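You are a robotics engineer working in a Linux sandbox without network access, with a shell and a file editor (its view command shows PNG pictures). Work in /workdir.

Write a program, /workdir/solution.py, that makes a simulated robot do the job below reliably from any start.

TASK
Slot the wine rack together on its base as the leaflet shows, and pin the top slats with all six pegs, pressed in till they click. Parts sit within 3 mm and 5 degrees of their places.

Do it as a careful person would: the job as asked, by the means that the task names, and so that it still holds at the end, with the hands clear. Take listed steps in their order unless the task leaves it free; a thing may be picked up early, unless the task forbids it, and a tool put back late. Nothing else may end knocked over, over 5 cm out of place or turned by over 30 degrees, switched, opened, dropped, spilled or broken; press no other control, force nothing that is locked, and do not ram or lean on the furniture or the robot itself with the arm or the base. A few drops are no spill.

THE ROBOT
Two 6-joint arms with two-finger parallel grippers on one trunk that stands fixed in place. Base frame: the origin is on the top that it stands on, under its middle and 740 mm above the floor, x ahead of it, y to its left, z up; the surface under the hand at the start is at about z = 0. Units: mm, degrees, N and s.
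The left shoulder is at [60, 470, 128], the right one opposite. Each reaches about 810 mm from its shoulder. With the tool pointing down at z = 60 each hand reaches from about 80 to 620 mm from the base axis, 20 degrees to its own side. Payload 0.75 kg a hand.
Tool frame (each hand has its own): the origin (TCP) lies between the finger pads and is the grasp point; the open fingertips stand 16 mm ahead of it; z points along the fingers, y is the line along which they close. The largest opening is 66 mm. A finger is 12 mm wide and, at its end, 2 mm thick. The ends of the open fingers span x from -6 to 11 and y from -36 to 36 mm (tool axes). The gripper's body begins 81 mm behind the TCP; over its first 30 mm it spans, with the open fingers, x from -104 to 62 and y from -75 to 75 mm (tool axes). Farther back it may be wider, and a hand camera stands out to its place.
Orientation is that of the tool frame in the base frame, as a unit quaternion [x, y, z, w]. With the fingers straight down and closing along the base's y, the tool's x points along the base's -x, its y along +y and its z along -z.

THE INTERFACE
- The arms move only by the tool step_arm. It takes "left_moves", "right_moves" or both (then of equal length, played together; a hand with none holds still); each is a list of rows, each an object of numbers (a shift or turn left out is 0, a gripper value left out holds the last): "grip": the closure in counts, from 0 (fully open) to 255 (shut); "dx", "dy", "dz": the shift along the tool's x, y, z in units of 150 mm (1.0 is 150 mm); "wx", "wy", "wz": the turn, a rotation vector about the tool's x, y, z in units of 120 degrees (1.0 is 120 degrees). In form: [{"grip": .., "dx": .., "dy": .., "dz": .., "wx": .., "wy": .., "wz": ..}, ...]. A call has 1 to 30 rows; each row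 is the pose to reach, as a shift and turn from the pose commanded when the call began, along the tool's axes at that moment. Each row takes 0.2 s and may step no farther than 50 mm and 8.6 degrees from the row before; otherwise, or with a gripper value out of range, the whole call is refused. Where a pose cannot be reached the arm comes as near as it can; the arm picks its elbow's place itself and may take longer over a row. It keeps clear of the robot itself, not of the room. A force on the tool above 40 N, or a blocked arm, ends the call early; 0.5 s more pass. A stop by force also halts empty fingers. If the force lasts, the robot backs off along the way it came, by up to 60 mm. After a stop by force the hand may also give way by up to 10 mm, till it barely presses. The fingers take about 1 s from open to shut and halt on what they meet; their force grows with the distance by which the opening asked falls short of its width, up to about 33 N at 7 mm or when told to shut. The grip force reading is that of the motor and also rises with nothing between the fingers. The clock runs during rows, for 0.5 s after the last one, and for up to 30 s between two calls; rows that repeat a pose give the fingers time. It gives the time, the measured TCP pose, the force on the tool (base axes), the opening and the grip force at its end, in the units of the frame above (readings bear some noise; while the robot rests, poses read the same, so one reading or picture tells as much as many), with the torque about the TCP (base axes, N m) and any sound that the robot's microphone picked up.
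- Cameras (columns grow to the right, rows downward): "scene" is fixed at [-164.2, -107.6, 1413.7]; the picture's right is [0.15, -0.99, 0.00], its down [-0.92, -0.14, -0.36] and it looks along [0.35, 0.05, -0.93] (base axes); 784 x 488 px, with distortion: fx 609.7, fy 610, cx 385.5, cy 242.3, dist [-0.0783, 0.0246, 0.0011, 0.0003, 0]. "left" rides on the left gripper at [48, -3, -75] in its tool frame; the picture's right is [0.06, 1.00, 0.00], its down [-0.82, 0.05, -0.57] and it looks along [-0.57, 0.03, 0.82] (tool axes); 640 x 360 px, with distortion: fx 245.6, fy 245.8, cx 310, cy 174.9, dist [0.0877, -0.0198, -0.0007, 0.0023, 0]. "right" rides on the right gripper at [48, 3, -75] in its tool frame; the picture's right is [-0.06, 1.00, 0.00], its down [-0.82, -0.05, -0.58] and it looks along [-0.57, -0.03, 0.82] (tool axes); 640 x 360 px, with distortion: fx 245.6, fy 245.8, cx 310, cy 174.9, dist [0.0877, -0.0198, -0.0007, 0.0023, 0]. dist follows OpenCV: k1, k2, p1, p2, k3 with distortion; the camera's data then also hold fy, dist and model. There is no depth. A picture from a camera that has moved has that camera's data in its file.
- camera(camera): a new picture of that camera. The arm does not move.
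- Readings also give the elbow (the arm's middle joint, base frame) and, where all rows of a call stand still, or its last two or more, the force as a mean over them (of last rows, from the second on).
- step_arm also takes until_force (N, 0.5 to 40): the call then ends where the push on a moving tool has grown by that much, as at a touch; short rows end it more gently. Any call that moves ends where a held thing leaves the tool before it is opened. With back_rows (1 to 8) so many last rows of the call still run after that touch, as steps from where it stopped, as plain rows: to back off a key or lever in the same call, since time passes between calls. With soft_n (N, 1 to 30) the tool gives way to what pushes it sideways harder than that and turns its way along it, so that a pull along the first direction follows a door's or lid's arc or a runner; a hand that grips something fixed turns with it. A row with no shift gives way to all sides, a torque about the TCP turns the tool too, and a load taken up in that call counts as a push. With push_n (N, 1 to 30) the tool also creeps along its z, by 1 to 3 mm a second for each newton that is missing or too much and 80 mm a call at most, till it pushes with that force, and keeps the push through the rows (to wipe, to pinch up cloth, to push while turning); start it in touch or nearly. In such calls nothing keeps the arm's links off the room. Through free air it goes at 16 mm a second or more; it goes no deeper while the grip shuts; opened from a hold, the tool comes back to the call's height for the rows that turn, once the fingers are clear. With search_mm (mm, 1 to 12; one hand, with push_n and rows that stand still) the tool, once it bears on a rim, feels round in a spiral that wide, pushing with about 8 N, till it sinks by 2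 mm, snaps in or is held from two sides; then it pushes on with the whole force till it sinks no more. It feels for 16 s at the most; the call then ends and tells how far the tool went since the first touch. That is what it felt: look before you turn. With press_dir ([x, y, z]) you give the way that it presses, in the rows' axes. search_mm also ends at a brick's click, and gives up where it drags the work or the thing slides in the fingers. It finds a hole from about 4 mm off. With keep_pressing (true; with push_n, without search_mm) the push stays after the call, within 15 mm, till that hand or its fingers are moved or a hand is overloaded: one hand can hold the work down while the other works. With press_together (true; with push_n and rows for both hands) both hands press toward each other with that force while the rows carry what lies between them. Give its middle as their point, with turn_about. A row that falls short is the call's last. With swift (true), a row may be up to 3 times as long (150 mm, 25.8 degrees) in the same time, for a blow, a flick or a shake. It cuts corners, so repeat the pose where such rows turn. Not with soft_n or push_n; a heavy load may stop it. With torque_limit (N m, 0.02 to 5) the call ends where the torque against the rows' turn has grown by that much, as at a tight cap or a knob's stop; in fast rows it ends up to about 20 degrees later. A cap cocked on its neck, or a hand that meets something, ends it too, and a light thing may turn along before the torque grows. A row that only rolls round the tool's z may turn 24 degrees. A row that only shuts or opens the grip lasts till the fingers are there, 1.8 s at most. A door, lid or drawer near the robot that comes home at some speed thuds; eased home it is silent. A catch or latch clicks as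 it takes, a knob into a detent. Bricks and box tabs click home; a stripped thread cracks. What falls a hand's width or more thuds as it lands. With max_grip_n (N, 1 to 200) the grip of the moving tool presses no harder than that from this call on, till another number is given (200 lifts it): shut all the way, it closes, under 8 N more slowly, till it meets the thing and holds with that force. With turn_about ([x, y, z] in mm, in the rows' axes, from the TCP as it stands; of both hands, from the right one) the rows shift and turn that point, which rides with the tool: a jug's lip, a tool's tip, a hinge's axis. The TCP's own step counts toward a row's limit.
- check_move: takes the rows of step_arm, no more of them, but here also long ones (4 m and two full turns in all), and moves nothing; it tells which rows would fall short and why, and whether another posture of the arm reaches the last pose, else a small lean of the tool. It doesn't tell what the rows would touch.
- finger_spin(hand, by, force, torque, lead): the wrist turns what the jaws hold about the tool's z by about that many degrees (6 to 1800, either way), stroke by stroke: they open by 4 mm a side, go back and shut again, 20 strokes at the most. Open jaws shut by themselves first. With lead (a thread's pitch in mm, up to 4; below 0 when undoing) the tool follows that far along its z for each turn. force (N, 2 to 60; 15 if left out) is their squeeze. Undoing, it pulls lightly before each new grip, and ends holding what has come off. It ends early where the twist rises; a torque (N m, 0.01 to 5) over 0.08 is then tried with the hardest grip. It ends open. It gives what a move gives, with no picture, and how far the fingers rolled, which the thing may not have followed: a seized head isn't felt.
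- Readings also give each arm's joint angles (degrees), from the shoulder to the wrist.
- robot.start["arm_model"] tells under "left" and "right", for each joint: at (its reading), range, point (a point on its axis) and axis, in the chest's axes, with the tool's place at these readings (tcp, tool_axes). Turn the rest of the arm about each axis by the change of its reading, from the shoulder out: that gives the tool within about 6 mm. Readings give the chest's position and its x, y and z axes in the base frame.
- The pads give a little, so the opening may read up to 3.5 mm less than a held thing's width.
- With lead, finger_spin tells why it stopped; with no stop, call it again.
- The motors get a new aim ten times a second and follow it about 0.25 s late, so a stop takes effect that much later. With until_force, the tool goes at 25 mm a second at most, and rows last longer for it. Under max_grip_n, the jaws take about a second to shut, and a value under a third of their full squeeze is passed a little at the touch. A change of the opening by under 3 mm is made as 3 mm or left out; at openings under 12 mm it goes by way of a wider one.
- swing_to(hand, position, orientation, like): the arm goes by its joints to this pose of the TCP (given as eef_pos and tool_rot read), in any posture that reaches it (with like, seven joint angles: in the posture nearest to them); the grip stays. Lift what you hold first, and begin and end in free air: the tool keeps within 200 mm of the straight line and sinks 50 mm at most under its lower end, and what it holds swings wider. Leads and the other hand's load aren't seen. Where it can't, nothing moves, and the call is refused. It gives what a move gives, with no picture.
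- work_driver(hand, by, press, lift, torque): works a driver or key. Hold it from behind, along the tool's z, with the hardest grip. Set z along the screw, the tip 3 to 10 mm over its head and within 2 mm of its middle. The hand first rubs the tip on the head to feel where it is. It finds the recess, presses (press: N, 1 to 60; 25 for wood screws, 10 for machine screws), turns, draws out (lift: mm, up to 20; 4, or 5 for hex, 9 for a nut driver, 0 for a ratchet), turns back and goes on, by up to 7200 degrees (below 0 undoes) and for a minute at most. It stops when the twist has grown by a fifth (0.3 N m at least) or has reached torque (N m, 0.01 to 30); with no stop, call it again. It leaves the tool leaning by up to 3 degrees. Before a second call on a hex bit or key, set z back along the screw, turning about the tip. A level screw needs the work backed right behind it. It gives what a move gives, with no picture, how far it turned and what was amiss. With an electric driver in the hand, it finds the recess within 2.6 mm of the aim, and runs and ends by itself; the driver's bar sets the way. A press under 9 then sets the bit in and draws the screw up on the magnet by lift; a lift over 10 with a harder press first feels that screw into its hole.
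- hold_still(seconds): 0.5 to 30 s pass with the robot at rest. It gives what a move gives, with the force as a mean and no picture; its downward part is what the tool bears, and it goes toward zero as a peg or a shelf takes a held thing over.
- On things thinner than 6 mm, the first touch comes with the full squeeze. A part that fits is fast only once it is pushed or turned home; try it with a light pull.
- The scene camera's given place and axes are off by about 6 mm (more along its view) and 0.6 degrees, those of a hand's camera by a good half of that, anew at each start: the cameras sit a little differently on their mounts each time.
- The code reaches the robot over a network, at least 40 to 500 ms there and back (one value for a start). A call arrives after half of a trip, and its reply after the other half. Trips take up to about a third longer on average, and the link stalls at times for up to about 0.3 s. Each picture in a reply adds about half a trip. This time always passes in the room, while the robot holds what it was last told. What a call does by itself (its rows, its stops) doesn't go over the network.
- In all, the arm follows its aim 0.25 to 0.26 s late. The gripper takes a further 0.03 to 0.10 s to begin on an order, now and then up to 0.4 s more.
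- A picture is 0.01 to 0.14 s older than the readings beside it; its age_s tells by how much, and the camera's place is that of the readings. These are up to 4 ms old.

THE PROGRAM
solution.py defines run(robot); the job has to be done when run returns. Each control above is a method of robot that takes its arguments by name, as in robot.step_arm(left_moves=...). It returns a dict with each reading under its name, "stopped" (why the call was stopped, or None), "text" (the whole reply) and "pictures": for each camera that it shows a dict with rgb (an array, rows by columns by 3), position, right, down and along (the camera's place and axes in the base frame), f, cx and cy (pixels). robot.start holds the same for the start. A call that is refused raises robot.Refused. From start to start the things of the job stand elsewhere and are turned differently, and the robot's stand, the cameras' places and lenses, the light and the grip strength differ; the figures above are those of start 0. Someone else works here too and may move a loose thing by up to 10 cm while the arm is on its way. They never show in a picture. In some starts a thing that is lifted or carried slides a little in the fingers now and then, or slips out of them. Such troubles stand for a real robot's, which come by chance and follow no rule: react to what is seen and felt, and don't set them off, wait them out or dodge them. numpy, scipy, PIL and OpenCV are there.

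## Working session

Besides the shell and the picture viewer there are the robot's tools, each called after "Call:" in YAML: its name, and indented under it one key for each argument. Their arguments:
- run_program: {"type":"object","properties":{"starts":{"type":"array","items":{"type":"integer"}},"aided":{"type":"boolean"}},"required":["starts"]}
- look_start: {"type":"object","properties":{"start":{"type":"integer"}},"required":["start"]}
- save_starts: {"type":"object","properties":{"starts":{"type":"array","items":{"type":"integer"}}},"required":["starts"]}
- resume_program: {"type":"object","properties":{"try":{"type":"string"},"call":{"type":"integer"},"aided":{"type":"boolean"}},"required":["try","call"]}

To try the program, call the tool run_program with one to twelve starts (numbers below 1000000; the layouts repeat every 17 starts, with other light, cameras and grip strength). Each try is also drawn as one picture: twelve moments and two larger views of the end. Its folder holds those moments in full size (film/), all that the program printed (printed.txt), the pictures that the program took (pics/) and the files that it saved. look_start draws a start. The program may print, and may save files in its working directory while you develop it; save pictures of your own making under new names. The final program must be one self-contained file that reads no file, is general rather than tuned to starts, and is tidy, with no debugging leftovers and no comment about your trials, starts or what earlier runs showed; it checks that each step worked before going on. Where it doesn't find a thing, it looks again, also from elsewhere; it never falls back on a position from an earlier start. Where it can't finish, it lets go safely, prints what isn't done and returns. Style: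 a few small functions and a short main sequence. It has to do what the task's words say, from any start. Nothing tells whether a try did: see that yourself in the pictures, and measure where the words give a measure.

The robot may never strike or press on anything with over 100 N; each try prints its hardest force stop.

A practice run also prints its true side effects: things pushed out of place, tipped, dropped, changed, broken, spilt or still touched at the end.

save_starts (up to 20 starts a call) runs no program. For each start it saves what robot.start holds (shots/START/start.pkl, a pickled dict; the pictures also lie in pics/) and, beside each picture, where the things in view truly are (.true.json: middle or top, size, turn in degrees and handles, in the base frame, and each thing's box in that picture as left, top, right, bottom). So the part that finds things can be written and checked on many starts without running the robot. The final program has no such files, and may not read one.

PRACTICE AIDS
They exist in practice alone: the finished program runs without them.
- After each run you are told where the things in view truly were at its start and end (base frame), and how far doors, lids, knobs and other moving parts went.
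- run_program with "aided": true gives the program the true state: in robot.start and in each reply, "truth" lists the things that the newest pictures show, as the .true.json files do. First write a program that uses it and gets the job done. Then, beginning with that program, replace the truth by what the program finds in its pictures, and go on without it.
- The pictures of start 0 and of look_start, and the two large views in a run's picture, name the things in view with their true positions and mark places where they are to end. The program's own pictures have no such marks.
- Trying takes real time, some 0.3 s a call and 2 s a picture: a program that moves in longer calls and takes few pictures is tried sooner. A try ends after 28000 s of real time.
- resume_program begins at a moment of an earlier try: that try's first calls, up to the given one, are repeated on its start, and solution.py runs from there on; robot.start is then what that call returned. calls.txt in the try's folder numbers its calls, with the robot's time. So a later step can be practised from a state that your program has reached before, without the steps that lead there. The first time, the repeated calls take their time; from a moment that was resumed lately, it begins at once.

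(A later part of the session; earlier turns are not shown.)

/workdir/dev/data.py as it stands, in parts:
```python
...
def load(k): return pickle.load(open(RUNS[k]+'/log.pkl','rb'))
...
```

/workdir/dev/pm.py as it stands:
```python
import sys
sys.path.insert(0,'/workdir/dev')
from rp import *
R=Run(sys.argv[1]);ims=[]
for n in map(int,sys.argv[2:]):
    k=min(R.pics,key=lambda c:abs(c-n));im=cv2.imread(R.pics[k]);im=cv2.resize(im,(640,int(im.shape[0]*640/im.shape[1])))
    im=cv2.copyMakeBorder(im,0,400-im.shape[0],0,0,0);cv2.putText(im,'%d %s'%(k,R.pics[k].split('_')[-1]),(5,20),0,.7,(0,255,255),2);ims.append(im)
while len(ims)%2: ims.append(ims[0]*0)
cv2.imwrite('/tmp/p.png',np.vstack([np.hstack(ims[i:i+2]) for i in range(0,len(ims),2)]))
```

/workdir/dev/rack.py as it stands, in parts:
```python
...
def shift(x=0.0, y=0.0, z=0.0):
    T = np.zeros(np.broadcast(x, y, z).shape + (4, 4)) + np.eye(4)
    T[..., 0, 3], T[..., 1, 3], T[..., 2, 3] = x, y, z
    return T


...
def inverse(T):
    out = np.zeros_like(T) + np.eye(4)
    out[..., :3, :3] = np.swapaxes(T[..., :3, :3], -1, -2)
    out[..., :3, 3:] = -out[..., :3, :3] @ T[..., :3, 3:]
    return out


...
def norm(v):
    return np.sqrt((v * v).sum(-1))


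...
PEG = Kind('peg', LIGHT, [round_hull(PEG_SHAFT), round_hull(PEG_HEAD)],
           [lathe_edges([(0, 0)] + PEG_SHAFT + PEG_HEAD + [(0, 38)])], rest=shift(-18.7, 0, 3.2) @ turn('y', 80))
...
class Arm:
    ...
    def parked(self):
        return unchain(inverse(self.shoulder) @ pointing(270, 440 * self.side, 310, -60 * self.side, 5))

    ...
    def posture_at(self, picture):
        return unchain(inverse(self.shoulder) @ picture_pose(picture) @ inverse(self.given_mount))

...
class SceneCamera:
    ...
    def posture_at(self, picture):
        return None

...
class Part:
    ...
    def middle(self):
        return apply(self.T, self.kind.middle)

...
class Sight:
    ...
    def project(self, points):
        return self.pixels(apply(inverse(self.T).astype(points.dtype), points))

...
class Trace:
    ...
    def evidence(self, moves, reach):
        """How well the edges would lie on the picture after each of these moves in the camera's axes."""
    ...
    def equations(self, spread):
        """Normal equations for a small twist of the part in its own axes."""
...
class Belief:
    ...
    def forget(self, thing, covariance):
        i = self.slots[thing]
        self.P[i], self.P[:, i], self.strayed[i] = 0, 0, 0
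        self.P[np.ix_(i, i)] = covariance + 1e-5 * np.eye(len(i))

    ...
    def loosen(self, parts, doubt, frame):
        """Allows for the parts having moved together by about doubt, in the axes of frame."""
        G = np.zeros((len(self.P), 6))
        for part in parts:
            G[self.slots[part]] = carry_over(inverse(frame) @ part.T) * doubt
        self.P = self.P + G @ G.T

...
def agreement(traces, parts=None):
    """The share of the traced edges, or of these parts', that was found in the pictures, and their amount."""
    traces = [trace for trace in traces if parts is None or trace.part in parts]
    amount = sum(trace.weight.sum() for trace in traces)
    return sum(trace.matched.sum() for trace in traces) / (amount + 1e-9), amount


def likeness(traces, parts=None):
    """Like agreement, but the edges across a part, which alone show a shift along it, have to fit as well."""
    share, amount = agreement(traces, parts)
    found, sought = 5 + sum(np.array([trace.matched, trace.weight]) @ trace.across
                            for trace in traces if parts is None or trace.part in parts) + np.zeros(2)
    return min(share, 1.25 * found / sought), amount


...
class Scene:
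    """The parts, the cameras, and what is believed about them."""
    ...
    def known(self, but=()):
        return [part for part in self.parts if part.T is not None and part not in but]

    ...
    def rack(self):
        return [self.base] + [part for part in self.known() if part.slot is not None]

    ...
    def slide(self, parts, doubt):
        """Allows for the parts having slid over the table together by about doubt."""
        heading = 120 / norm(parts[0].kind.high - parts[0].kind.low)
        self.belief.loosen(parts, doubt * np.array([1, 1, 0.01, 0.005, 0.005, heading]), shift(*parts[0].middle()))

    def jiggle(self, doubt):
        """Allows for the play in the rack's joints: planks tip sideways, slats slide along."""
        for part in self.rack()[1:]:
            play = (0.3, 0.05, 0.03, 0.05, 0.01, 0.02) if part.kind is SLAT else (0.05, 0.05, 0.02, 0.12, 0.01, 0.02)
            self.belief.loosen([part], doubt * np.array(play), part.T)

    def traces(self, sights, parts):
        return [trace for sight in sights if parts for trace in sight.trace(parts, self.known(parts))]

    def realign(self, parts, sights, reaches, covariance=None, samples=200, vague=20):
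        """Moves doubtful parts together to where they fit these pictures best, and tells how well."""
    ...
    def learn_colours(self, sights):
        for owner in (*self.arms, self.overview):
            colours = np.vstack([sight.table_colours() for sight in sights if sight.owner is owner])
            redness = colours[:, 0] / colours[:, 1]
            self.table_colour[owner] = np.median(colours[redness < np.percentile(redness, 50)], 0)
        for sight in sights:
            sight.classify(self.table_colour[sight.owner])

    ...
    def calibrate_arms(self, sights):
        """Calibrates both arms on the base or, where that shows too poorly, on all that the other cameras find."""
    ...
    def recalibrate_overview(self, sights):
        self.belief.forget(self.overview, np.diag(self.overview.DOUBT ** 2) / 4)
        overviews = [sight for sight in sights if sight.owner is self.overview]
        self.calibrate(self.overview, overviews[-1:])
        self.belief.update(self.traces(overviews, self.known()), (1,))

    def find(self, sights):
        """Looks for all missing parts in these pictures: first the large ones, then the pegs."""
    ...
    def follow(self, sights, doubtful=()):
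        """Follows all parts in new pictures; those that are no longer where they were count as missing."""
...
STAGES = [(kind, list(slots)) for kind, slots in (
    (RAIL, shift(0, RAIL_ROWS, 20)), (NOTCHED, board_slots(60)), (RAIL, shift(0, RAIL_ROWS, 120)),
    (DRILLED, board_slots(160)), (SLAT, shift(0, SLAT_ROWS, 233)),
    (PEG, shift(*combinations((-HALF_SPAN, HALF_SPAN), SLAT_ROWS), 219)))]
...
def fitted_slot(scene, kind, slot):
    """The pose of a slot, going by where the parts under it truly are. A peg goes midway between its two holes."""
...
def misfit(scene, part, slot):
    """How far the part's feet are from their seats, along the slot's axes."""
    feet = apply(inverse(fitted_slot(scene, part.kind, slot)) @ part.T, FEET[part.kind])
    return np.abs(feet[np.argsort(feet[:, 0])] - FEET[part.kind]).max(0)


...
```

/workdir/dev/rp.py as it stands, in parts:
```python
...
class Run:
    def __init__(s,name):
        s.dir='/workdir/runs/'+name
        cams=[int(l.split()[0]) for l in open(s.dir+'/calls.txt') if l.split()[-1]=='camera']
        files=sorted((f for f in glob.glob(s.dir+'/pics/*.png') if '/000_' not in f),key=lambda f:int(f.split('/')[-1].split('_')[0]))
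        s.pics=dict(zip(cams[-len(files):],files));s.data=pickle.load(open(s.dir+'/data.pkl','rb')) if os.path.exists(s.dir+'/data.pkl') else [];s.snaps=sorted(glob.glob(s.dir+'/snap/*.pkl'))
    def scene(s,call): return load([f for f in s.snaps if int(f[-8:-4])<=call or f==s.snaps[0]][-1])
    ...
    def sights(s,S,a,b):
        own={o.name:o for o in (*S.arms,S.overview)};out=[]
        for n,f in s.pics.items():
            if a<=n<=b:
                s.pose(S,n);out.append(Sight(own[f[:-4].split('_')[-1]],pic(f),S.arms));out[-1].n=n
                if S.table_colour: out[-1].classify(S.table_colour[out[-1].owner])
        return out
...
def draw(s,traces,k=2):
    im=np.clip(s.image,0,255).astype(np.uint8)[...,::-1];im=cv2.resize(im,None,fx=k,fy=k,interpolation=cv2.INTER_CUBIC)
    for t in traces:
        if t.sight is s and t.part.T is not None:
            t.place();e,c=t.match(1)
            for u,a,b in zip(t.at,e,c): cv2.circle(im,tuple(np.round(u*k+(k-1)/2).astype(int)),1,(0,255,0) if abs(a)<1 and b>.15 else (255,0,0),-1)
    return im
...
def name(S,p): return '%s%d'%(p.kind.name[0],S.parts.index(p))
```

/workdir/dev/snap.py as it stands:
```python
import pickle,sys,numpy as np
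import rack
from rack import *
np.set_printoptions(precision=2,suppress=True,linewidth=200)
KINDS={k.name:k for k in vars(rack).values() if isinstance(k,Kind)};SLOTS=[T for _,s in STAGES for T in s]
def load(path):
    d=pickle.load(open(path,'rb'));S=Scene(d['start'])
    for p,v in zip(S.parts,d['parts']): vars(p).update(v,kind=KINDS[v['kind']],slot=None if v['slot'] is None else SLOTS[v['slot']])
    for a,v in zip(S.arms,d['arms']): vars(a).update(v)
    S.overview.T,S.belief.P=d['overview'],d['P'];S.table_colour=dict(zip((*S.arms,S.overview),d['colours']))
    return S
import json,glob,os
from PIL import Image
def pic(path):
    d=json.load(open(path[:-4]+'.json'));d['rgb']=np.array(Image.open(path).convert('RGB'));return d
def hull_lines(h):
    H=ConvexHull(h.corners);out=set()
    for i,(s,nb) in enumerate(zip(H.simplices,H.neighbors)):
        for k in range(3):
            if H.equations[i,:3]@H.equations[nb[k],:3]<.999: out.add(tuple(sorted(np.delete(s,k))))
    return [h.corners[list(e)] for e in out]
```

```bash
cd /workdir/dev; sed -i 's/s.snaps=sorted/s.snaps=sorted/' rp.py; sed -n 470,490p ../runs/036_start119/calls.txt | tr '\n' ';'; echo; sed -n 660,712p ../runs/036_start119/calls.txt | tr '\n' ';'; cat ../runs/036_start119/printed.txt | cut -c1-120; ls ../runs/036_start119/pics | sed -n 300,304p; cat ../runs/036_start119/pics/$(ls ../runs/036_start119/pics | grep json | sed -n 200p)
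```

```text
470 878.3 s camera;471 878.7 s camera;472 880.4 s step_arm;473 880.7 s camera;474 881.1 s camera;475 882.8 s step_arm;476 885.3 s step_arm;477 885.6 s camera;478 886.1 s camera;479 888.1 s step_arm;480 888.4 s camera;481 888.9 s camera;482 890.5 s step_arm;483 891.8 s step_arm;484 894.0 s step_arm;485 894.2 s camera;486 894.7 s camera;487 896.0 s swing_to;488 900.1 s step_arm;489 904.1 s step_arm;490 905.1 s swing_to;
660 1372.7 s step_arm;661 1374.6 s step_arm;662 1376.4 s step_arm;663 1378.2 s step_arm;664 1380.4 s step_arm;665 1380.7 s camera;666 1385.1 s step_arm;667 1386.5 s step_arm;668 1391.1 s step_arm;669 1395.5 s step_arm;670 1395.7 s camera;671 1396.2 s camera;672 1399.0 s step_arm;673 1400.1 s step_arm;674 1402.5 s step_arm;675 1406.2 s step_arm;676 1409.5 s step_arm;677 1414.1 s step_arm;678 1414.4 s camera;679 1414.8 s camera;680 1416.8 s step_arm;681 1418.4 s step_arm;682 1420.0 s step_arm;683 1421.6 s step_arm;684 1423.0 s step_arm;685 1423.3 s camera;686 1423.7 s camera;687 1425.5 s step_arm;688 1427.1 s step_arm;689 1428.5 s step_arm;690 1429.9 s step_arm;691 1431.3 s step_arm;692 1434.5 s step_arm;693 1434.8 s camera;694 1435.2 s camera;695 1440.2 s step_arm;696 1442.2 s step_arm;697 1442.5 s camera;698 1442.9 s camera;699 1445.0 s step_arm;700 1445.2 s camera;701 1445.7 s camera;702 1447.1 s swing_to;703 1451.5 s step_arm;704 1453.9 s step_arm;705 1454.9 s swing_to;706 1459.0 s step_arm;707 1461.3 s step_arm;708 1463.1 s step_arm;709 1464.5 s step_arm;710 1465.7 s step_arm;711 1467.9 s step_arm;712 1468.2 s camera;Trying again, as the peg has not stayed in its place
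Trying again, as the peg cannot be made out
Trying again, as the peg cannot be made out
Trying again, as the arm was stopped: stopped in row 3 (right hand): the force on the tool passed its limit at 40 N (the
Trying again, as the peg has not stayed in its place
Trying again, as the base cannot be made out
Trying again, as something has been moved
Trying again, as something has been moved
Trying again, as the arm was stopped: stopped in row 8 (left hand): the force on the tool passed its limit at 49 N (the 
Trying again, as the arm was stopped: stopped in row 6 (left hand): the force on the tool passed its limit at 55 N (the 
Trying again, as the arm was stopped: stopped in row 7 (left hand): the force on the tool passed its limit at 46 N (the 
Trying again, as the arm was stopped: stopped in row 6 (left hand): the force on the tool passed its limit at 47 N (the 
Trying again, as the arm was stopped: stopped in row 7 (left hand): the force on the tool passed its limit at 43 N (the 
Giving up, as the slat cannot be made out
Not in place: drilled board, slat, slat, slat, peg, peg, peg, peg
1306_right.png
1309_scene.json
1309_scene.png
1312_left.json
1312_left.png
{"position": [144.8, 100.1, 240.6], "right": [0.8176, 0.5646, -0.1124], "down": [0.2929, -0.2398, 0.9256], "along": [0.4957, -0.7897, -0.3614], "f": 245.6, "cx": 310.0, "cy": 174.9, "fy": 245.8, "dist": [0.0877, -0.0198, -0.0007, 0.0023, 0], "model": "radial", "age_s": 0.017}
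```

```bash
cd /workdir/dev; python3 pm.py 036_start119 470 471 477 478 480 481 485 486
```

```text
(no output)
```

View /tmp/p.png

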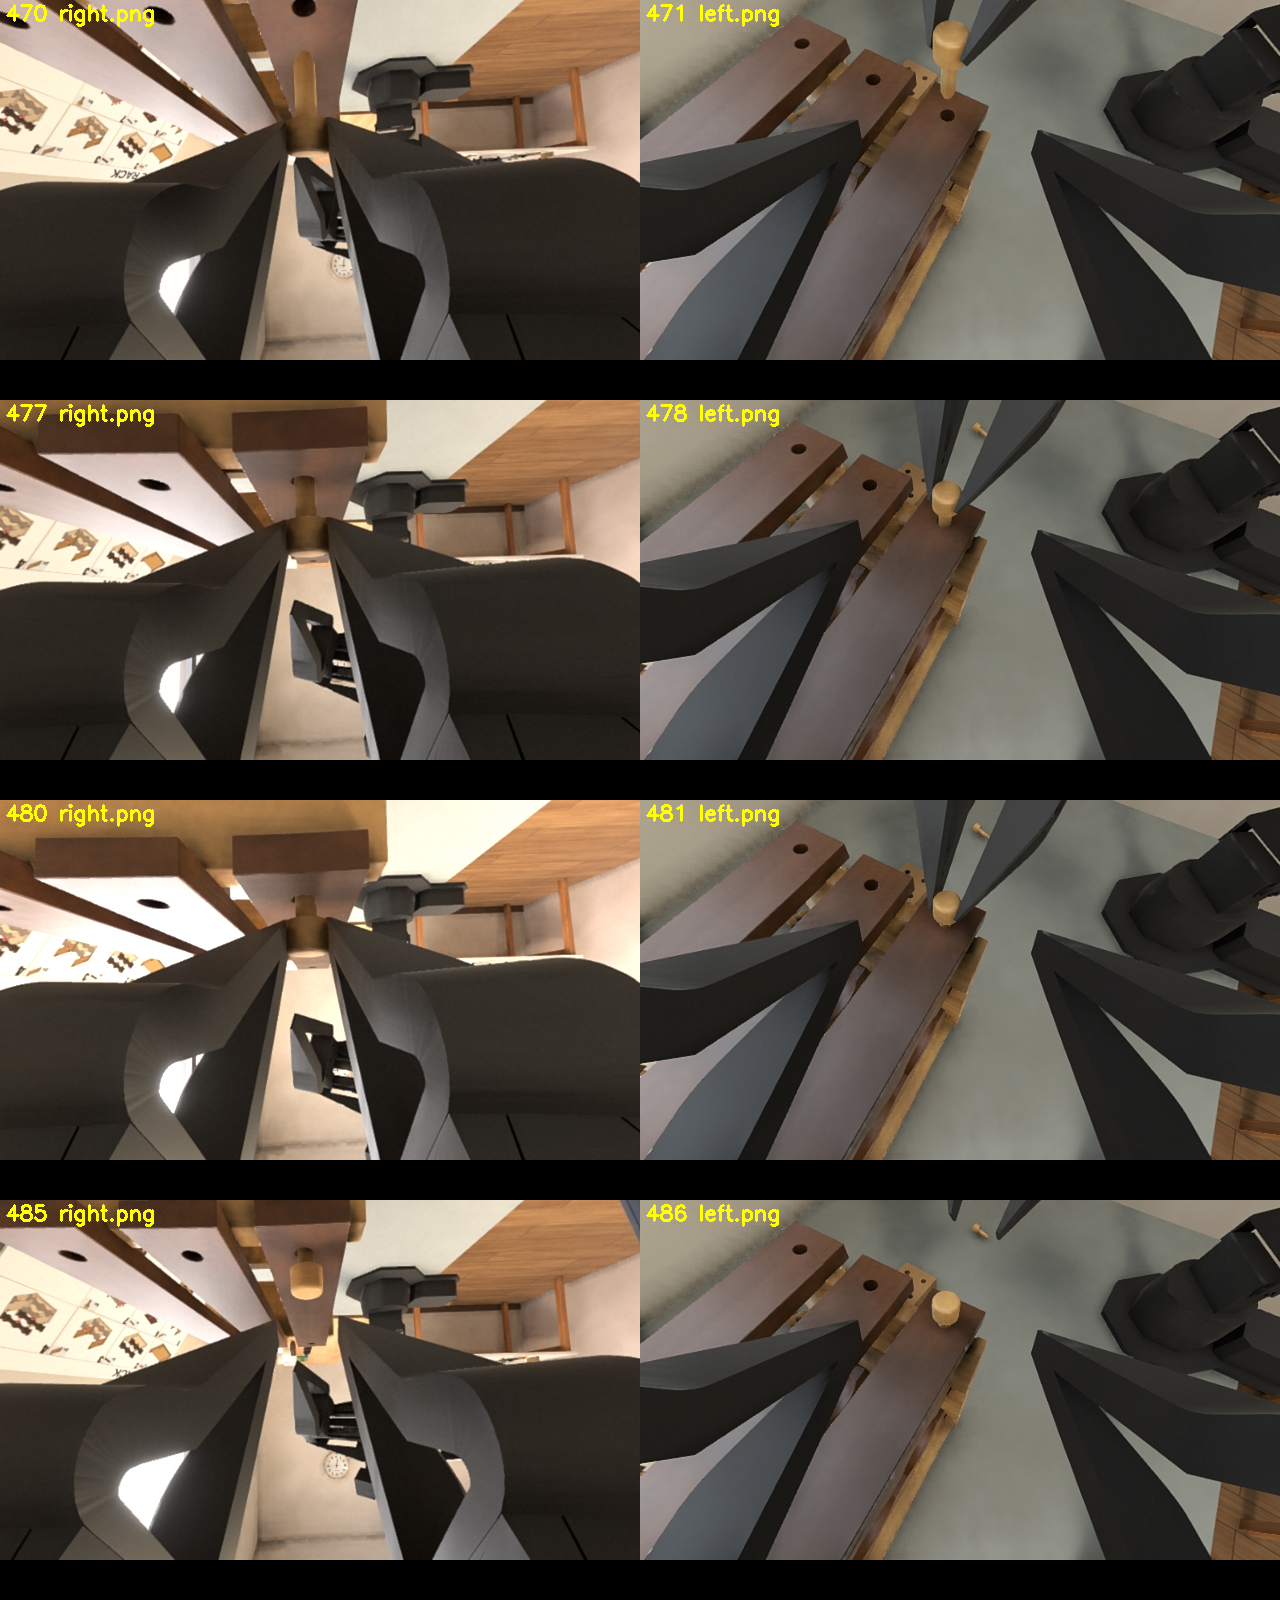

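Call:
save_starts:
  starts: [119]

```text
shots/119: start.pkl, pics/000_scene.true.json, pics/000_right.true.json, pics/000_left.true.json
```

```bash
cd /workdir/dev; cat snap.py; python3 pm.py 036_start119 5 9 12 21 27 33 36 38
```

```text
import pickle,sys,numpy as np
import rack
from rack import *
np.set_printoptions(precision=2,suppress=True,linewidth=200)
KINDS={k.name:k for k in vars(rack).values() if isinstance(k,Kind)};SLOTS=[T for _,s in STAGES for T in s]
def load(path):
    d=pickle.load(open(path,'rb'));S=Scene(d['start'])
    for p,v in zip(S.parts,d['parts']): vars(p).update(v,kind=KINDS[v['kind']],slot=None if v['slot'] is None else SLOTS[v['slot']])
    for a,v in zip(S.arms,d['arms']): vars(a).update(v)
    S.overview.T,S.belief.P=d['overview'],d['P'];S.table_colour=dict(zip((*S.arms,S.overview),d['colours']))
    return S
import json,glob,os
from PIL import Image
def pic(path):
    d=json.load(open(path[:-4]+'.json'));d['rgb']=np.array(Image.open(path).convert('RGB'));return d
def hull_lines(h):
    H=ConvexHull(h.corners);out=set()
    for i,(s,nb) in enumerate(zip(H.simplices,H.neighbors)):
        for k in range(3):
            if H.equations[i,:3]@H.equations[nb[k],:3]<.999: out.add(tuple(sorted(np.delete(s,k))))
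    return [h.corners[list(e)] for e in out]
```

View /tmp/p.png

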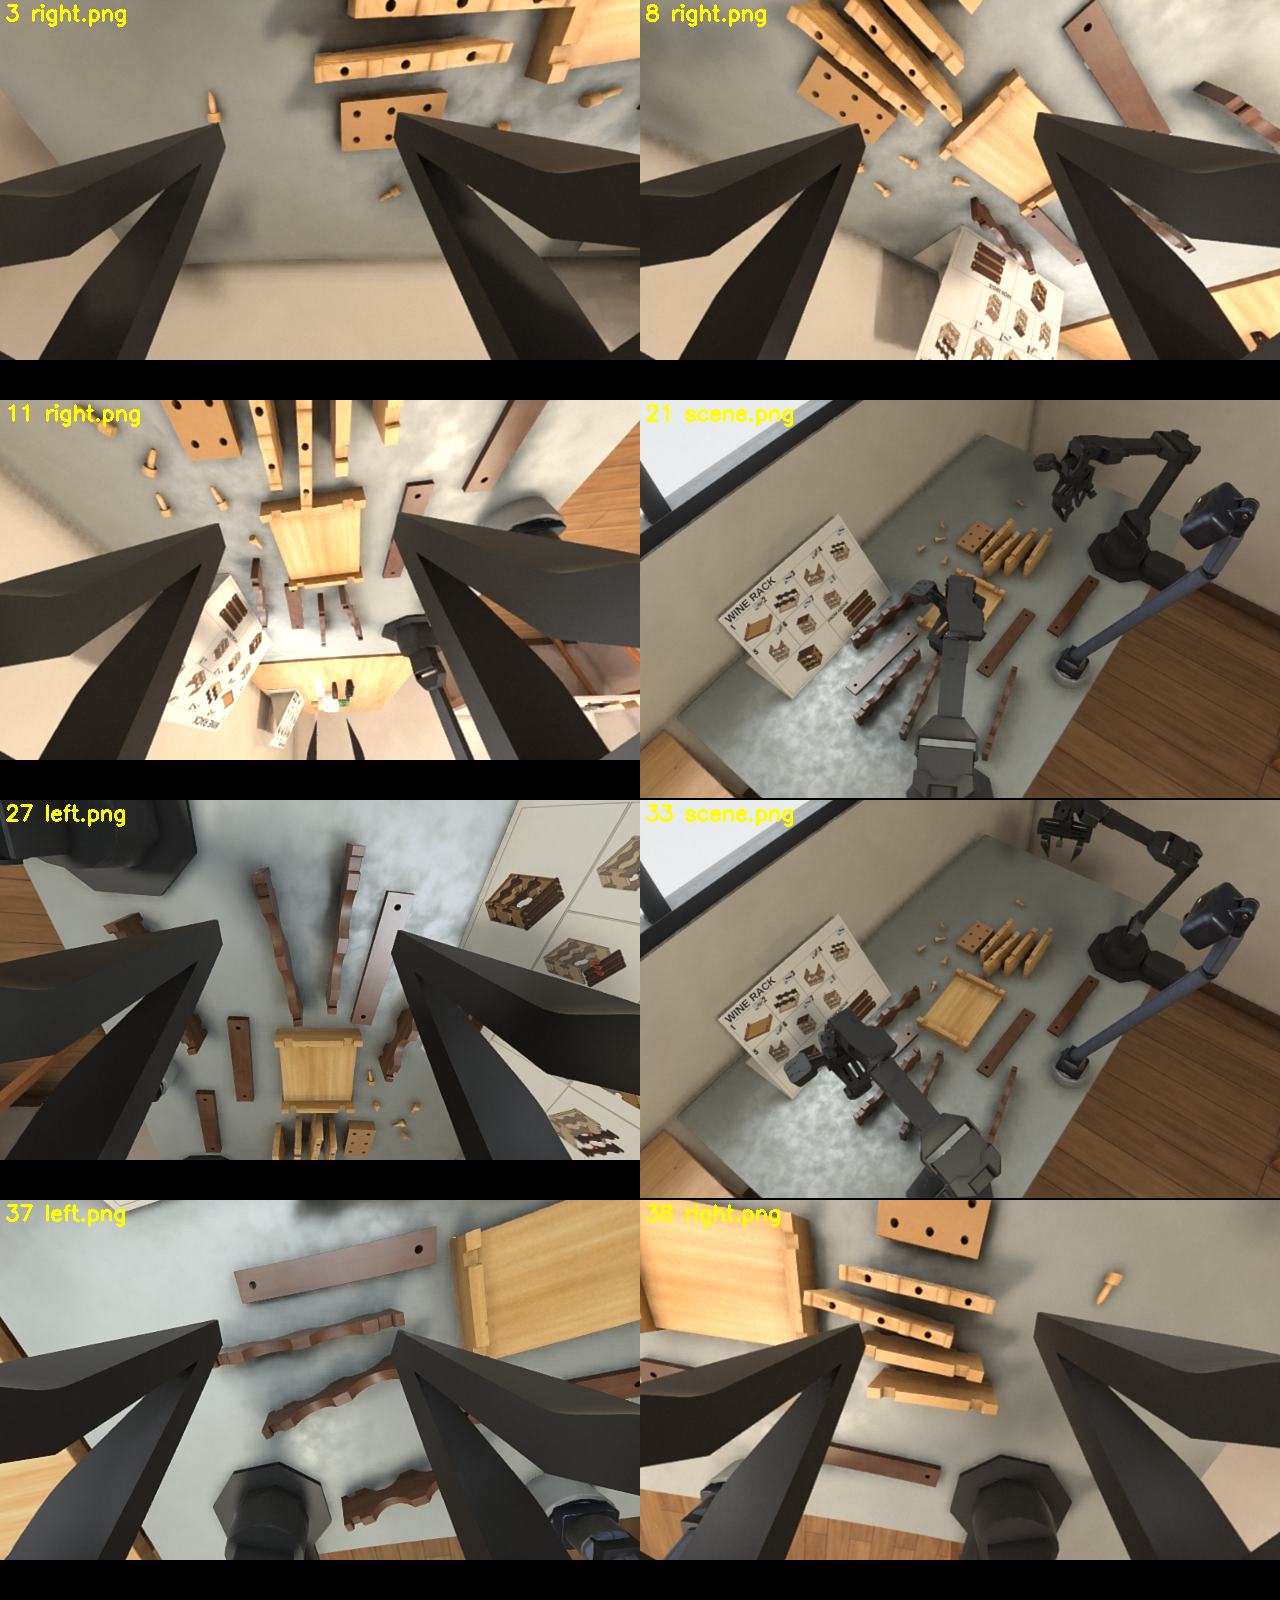

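```bash
cd /workdir/dev; cat > bare.py <<'E'
"""runs without logs: postures come from the pictures"""
from rp import *
class Bare(Run):
    def __init__(s,name):
        Run.__init__(s,name);s.start=pickle.load(open('/workdir/shots/%s/start.pkl'%name.split('start')[1],'rb'));s.widths={}
    def pose(s,S,call):
        for a in S.arms:
            own=[n for n,f in s.pics.items() if f.endswith(a.name+'.png')]
            near=[n for n in own if abs(n-call)<=2 and all(k in s.pics for k in range(min(n,call),max(n,call)))]
            if near: a.q=a.posture_at(json.load(open(s.pics[near[0]][:-4]+'.json')))
            else: a.q=a.parked()
            a.width=s.widths.get(a.name,66.)
    def survey(s):
        S=Scene(s.start);sights=s.sights(S,1,39);S.learn_colours(sights);return S,sights
    def built(s):
        f='/tmp/%s.pkl'%s.dir.split('/')[-1];S,sights=s.survey()
        if not os.path.exists(f):
            S.calibrate_arms(sights);S.find(sights);S.recalibrate_overview(sights)
            pickle.dump(([(a.offset,a.root,a.mount) for a in S.arms],S.overview.T,[(p.T,p.kind.name) for p in S.parts],S.belief.P),open(f,'wb'))
        A,S.overview.T,Ts,S.belief.P=pickle.load(open(f,'rb'))
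        for a,v in zip(S.arms,A): a.offset,a.root,a.mount=v
        for p,(T,k) in zip(S.parts,Ts): p.T,p.kind=T,KINDS[k]
        for kind,slots in STAGES[:5]:
            for slot in slots:
                p=next(p for p in S.parts if p.kind is kind and p.slot is None);p.slot,p.home,p.T=slot,True,S.base.T@slot
                S.belief.forget(p,np.diag([1,1,.3,.3,.1,.1]))
        return S
E
cat > t80.py <<'E'
from bare import *
r=Bare('036_start119');S=r.built();print(S.table_colour.values());print([(name(S,p),p.middle().round()) for p in S.known() if p.slot is None])
print([(n,f.split('_')[-1][0]) for n,f in r.pics.items() if 430<n<560])
E
python3 t80.py
```

```text
dict_values([array([139.5, 143.2, 137.8], dtype=float32), array([172.2, 165.1, 151. ], dtype=float32), array([118.8, 118.9, 111.4], dtype=float32)])
[('b0', array([354.,   7.,  18.])), ('p1', array([ 481., -251.,   11.])), ('l13', array([590., 193.,  40.])), ('p14', array([ 603., -115.,    7.])), ('p15', array([ 609., -238.,    6.])), ('p16', array([ 445., -484.,    7.])), ('p17', array([ 510., -119.,    7.])), ('p18', array([ 577., -184.,    7.])), ('p19', array([477., -13.,   7.]))]
[(437, 'r'), (438, 'l'), (441, 'r'), (442, 'l'), (449, 'r'), (450, 'l'), (454, 'r'), (455, 'l'), (461, 'r'), (462, 's'), (470, 'r'), (471, 'l'), (473, 'r'), (474, 'l'), (477, 'r'), (478, 'l'), (480, 'r'), (481, 'l'), (485, 'r'), (486, 'l'), (493, 's'), (494, 'l'), (495, 'r'), (498, 'r'), (499, 's'), (507, 'r'), (508, 'l'), (511, 'r'), (512, 'l'), (515, 'r'), (516, 'l'), (518, 'r'), (519, 'l'), (523, 'r'), (524, 'l'), (528, 's'), (534, 'l'), (535, 'r'), (540, 's'), (544, 'l'), (545, 'r'), (549, 's'), (553, 'l'), (554, 'r'), (558, 's')]
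```

```bash
cd /workdir/dev; cat > t80.py <<'E'
from bare import *
r=Bare('036_start119');S=r.built();R=S.arms[1]
pegs=[p for p in S.parts if p.kind is PEG];p=pegs[0]
for q in pegs: q.T=None
S.slide(S.rack(),3);S.follow(r.sights(S,454,455));S.follow(r.sights(S,449,450))
r.widths={'right':14.};ss=r.sights(S,470,471);S.follow(ss);tip=(R.pose()@shift(3,0,10))[:3,3]
slot=min(STAGES[5][1],key=lambda T:norm((S.base.T@T)[:2,3]-tip[:2]));print(tip,(S.base.T@slot)[:3,3])
p.T=shift(*tip)@shift(0,0,-32);S.belief.forget(p,np.diag([4,4,4,8,8,0.])**2);R.load=p
S.realign([p],ss,(8,6,4,2.5,1.5),samples=600);R.grip=inverse(R.pose())@p.T
ims=[]
def show(ss,tr):
    for s in ss:
        u=s.project(p.middle() if p.T is not None else p.last_seen.middle());k=3;rr=50
        a=cv2.getRectSubPix(draw(s,[t for t in tr if t.part is p],k),(2*rr*k,2*rr*k),tuple(u*k));b=cv2.getRectSubPix(cv2.resize(np.uint8(s.classes[...,::-1]*255),None,fx=k,fy=k),(2*rr*k,2*rr*k),tuple(u*k))
        cv2.putText(a,'%s %d'%(s.owner.name,s.n),(3,14),0,.5,(0,255,255));ims.append(np.vstack([a,b]))
for n in (470,473,477,480,485):
    if n==485: r.widths={'right':23.};R.load=None;p.slot=slot
    ss=r.sights(S,n,n+1)
    if R.load: p.T=R.pose()@R.grip;S.belief.loosen([p],np.r_[1.5,.6,1.5,2,6,2],R.pose());S.jiggle(3)
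    else: S.belief.loosen([p], np.array([1, 1, 1.5, 1, 1, 0.5]), p.T)
    tr=S.follow(ss,[p]*bool(R.load))
    print(n,[np.round(likeness([t for t in tr if t.sight is s],[p]),2) for s in ss],[np.round(agreement([t for t in tr if t.sight is s]),2) for s in ss],p.T is not None and (misfit(S,p,slot),p.T[:3,2]))
    if R.load: R.grip=inverse(R.pose())@p.T
    if n in (470,480,485): show(ss,tr)
cv2.imwrite('/tmp/p.png',np.hstack(ims))
E
python3 t80.py
```

```text
[ 306.6 -102.9  295.6] [ 304.3 -100.8  218.8]
470 [array([ 0.7, 58.3]), array([ 0.9, 48.1])] [array([  0.8, 376.1]), array([  0.8, 652.8])] (array([ 0. ,  0.8, 43.9]), array([ 0., -0.,  1.]))
473 [array([ 0.6, 58.1]), array([ 0.8, 43.6])] [array([  0.8, 376.2]), array([  0.8, 642.6])] (array([ 0.6,  0.6, 35.3]), array([-0.,  0.,  1.]))
477 [array([ 0.5, 43.5]), array([ 0.5, 31. ])] [array([  0.7, 335.6]), array([  0.7, 588.4])] (array([ 0. ,  0.4, 15. ]), array([-0. ,  0.1,  1. ]))
480 [array([ 0.6, 37.2]), array([ 0.4, 25.9])] [array([  0.7, 293.1]), array([  0.7, 577.7])] (array([3.3, 0.4, 6.9]), array([-0. ,  0.4,  0.9]))
485 [array([ 0.6, 45.2]), array([ 0.3, 49.5])] [array([  0.8, 445.6]), array([  0.7, 629. ])] (array([3.8, 0.3, 7.1]), array([-0.1,  0.4,  0.9]))
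```

View /tmp/p.png

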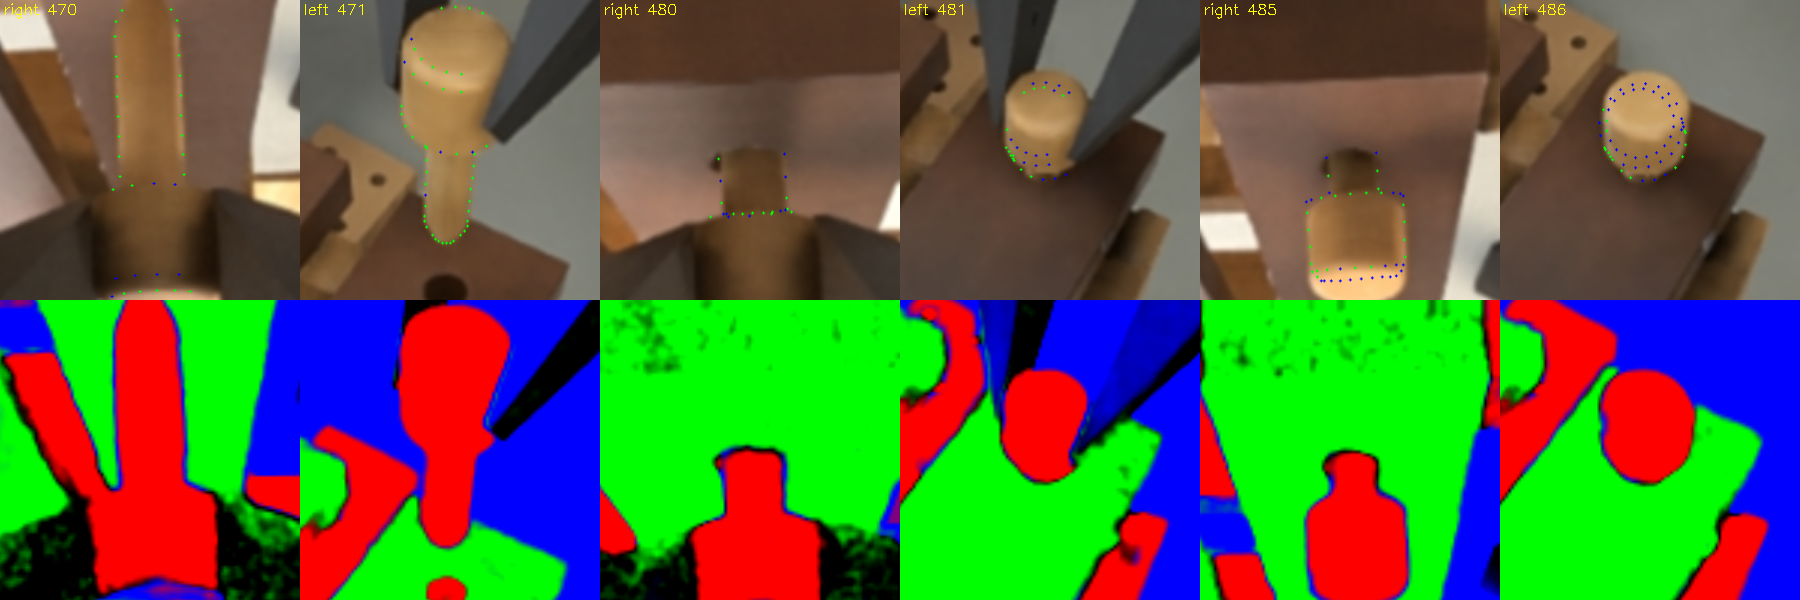

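```bash
cd /workdir/dev; cat >> t80.py <<'E'
ims=[];T0=p.T
for n,w in ((477,14.),(480,14.),(485,23.)):
    r.widths={'right':w};ss=r.sights(S,n,n+1);S.follow(ss);best=[]
    for h in range(5,18):
        for dx in (-1,0,1):
            p.T=fitted_slot(S,PEG,slot)@shift(dx,0,h);tr=S.traces(ss,[p]);[t.equations(1) for t in tr]
            best.append((sum(t.evidence(np.eye(4)[None],1.5)[0] for t in tr),h,dx,[round(agreement([t])[0],2) for t in tr],[round(t.evidence(np.eye(4)[None],1.5)[0]) for t in tr]))
    best.sort(key=lambda b:-b[0]);print(n,best[:3]);p.T=fitted_slot(S,PEG,slot)@shift(best[0][2],0,best[0][1]);show(ss,S.traces(ss,[p]))
p.T=T0;tr=S.traces(ss,[p]);print([round(t.evidence(np.eye(4)[None],1.5)[0]) for t in tr])
cv2.imwrite('/tmp/p.png',np.hstack(ims)[:300])
E
python3 t80.py | tail -4 | sed 's/np.float64//g'
```

```text
477 [((33.6510611930699), 16, 1, [(0.45), (0.44)], [13, 20]), ((31.745500765877342), 15, 1, [(0.21), (0.18)], [14, 18]), ((29.88013703832717), 15, 0, [(0.22), (0.72)], [13, 17])]
480 [((36.10611026585103), 9, 0, [(0.48), (0.76)], [18, 18]), ((32.17297875473769), 9, 1, [(0.26), (0.26)], [15, 18]), ((26.997921380468693), 8, 1, [(0.14), (0.2)], [12, 15])]
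485 [((84.27030298626804), 9, 0, [(0.43), (0.58)], [45, 39]), ((75.74700486510086), 9, -1, [(0.4), (0.43)], [42, 34]), ((73.66887064932965), 9, 1, [(0.46), (0.36)], [40, 34])]
[29, 25]
```

View /tmp/p.png

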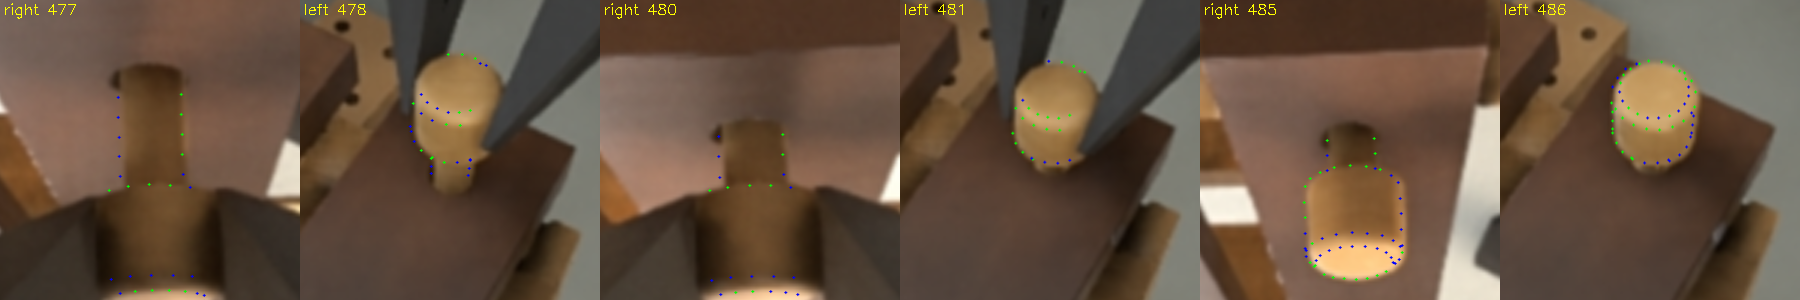

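```bash
cd /workdir/dev; cat > sheet.py <<'E'
"""contact sheet: run from to [cols] [which]"""
from rp import *
R=Run(sys.argv[1]);a,b=int(sys.argv[2]),int(sys.argv[3]);cols=int(sys.argv[4]) if len(sys.argv)>4 else 5;which=sys.argv[5] if len(sys.argv)>5 else 'lr';ims=[];W=1600//cols
for k,f in R.pics.items():
    if a<=k<=b and f.split('_')[-1][0] in which:
        im=cv2.imread(f)
        if im.shape[1]==640: im=im[:270,100:540]
        im=cv2.resize(im,(W,W*27//44),interpolation=cv2.INTER_AREA);cv2.putText(im,'%d%s'%(k,f.split('_')[-1][0]),(3,16),0,.55,(0,255,255),2);ims.append(im)
while len(ims)%cols: ims.append(ims[0]*0)
print(len(ims));cv2.imwrite('/tmp/p.png',np.vstack([np.hstack(ims[i:i+cols]) for i in range(0,len(ims),cols)]))
E
python3 sheet.py 036_start119 494 702 8
```

```text
56
```

View /tmp/p.png

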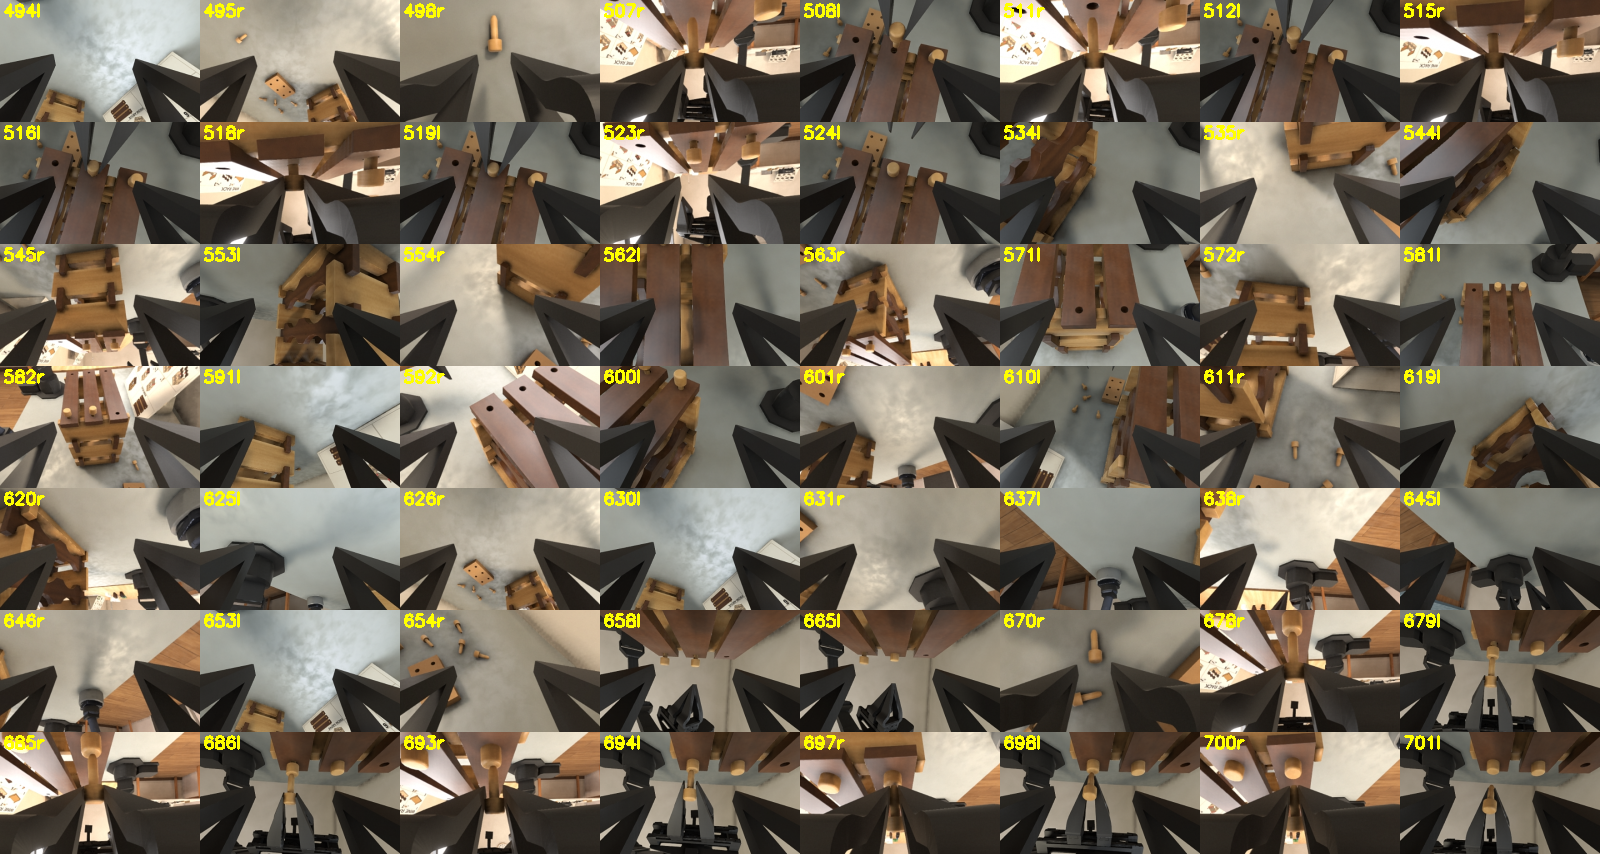

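```bash
cd /workdir/dev; python3 sheet.py 036_start119 840 1102 8
```

```text
72
```

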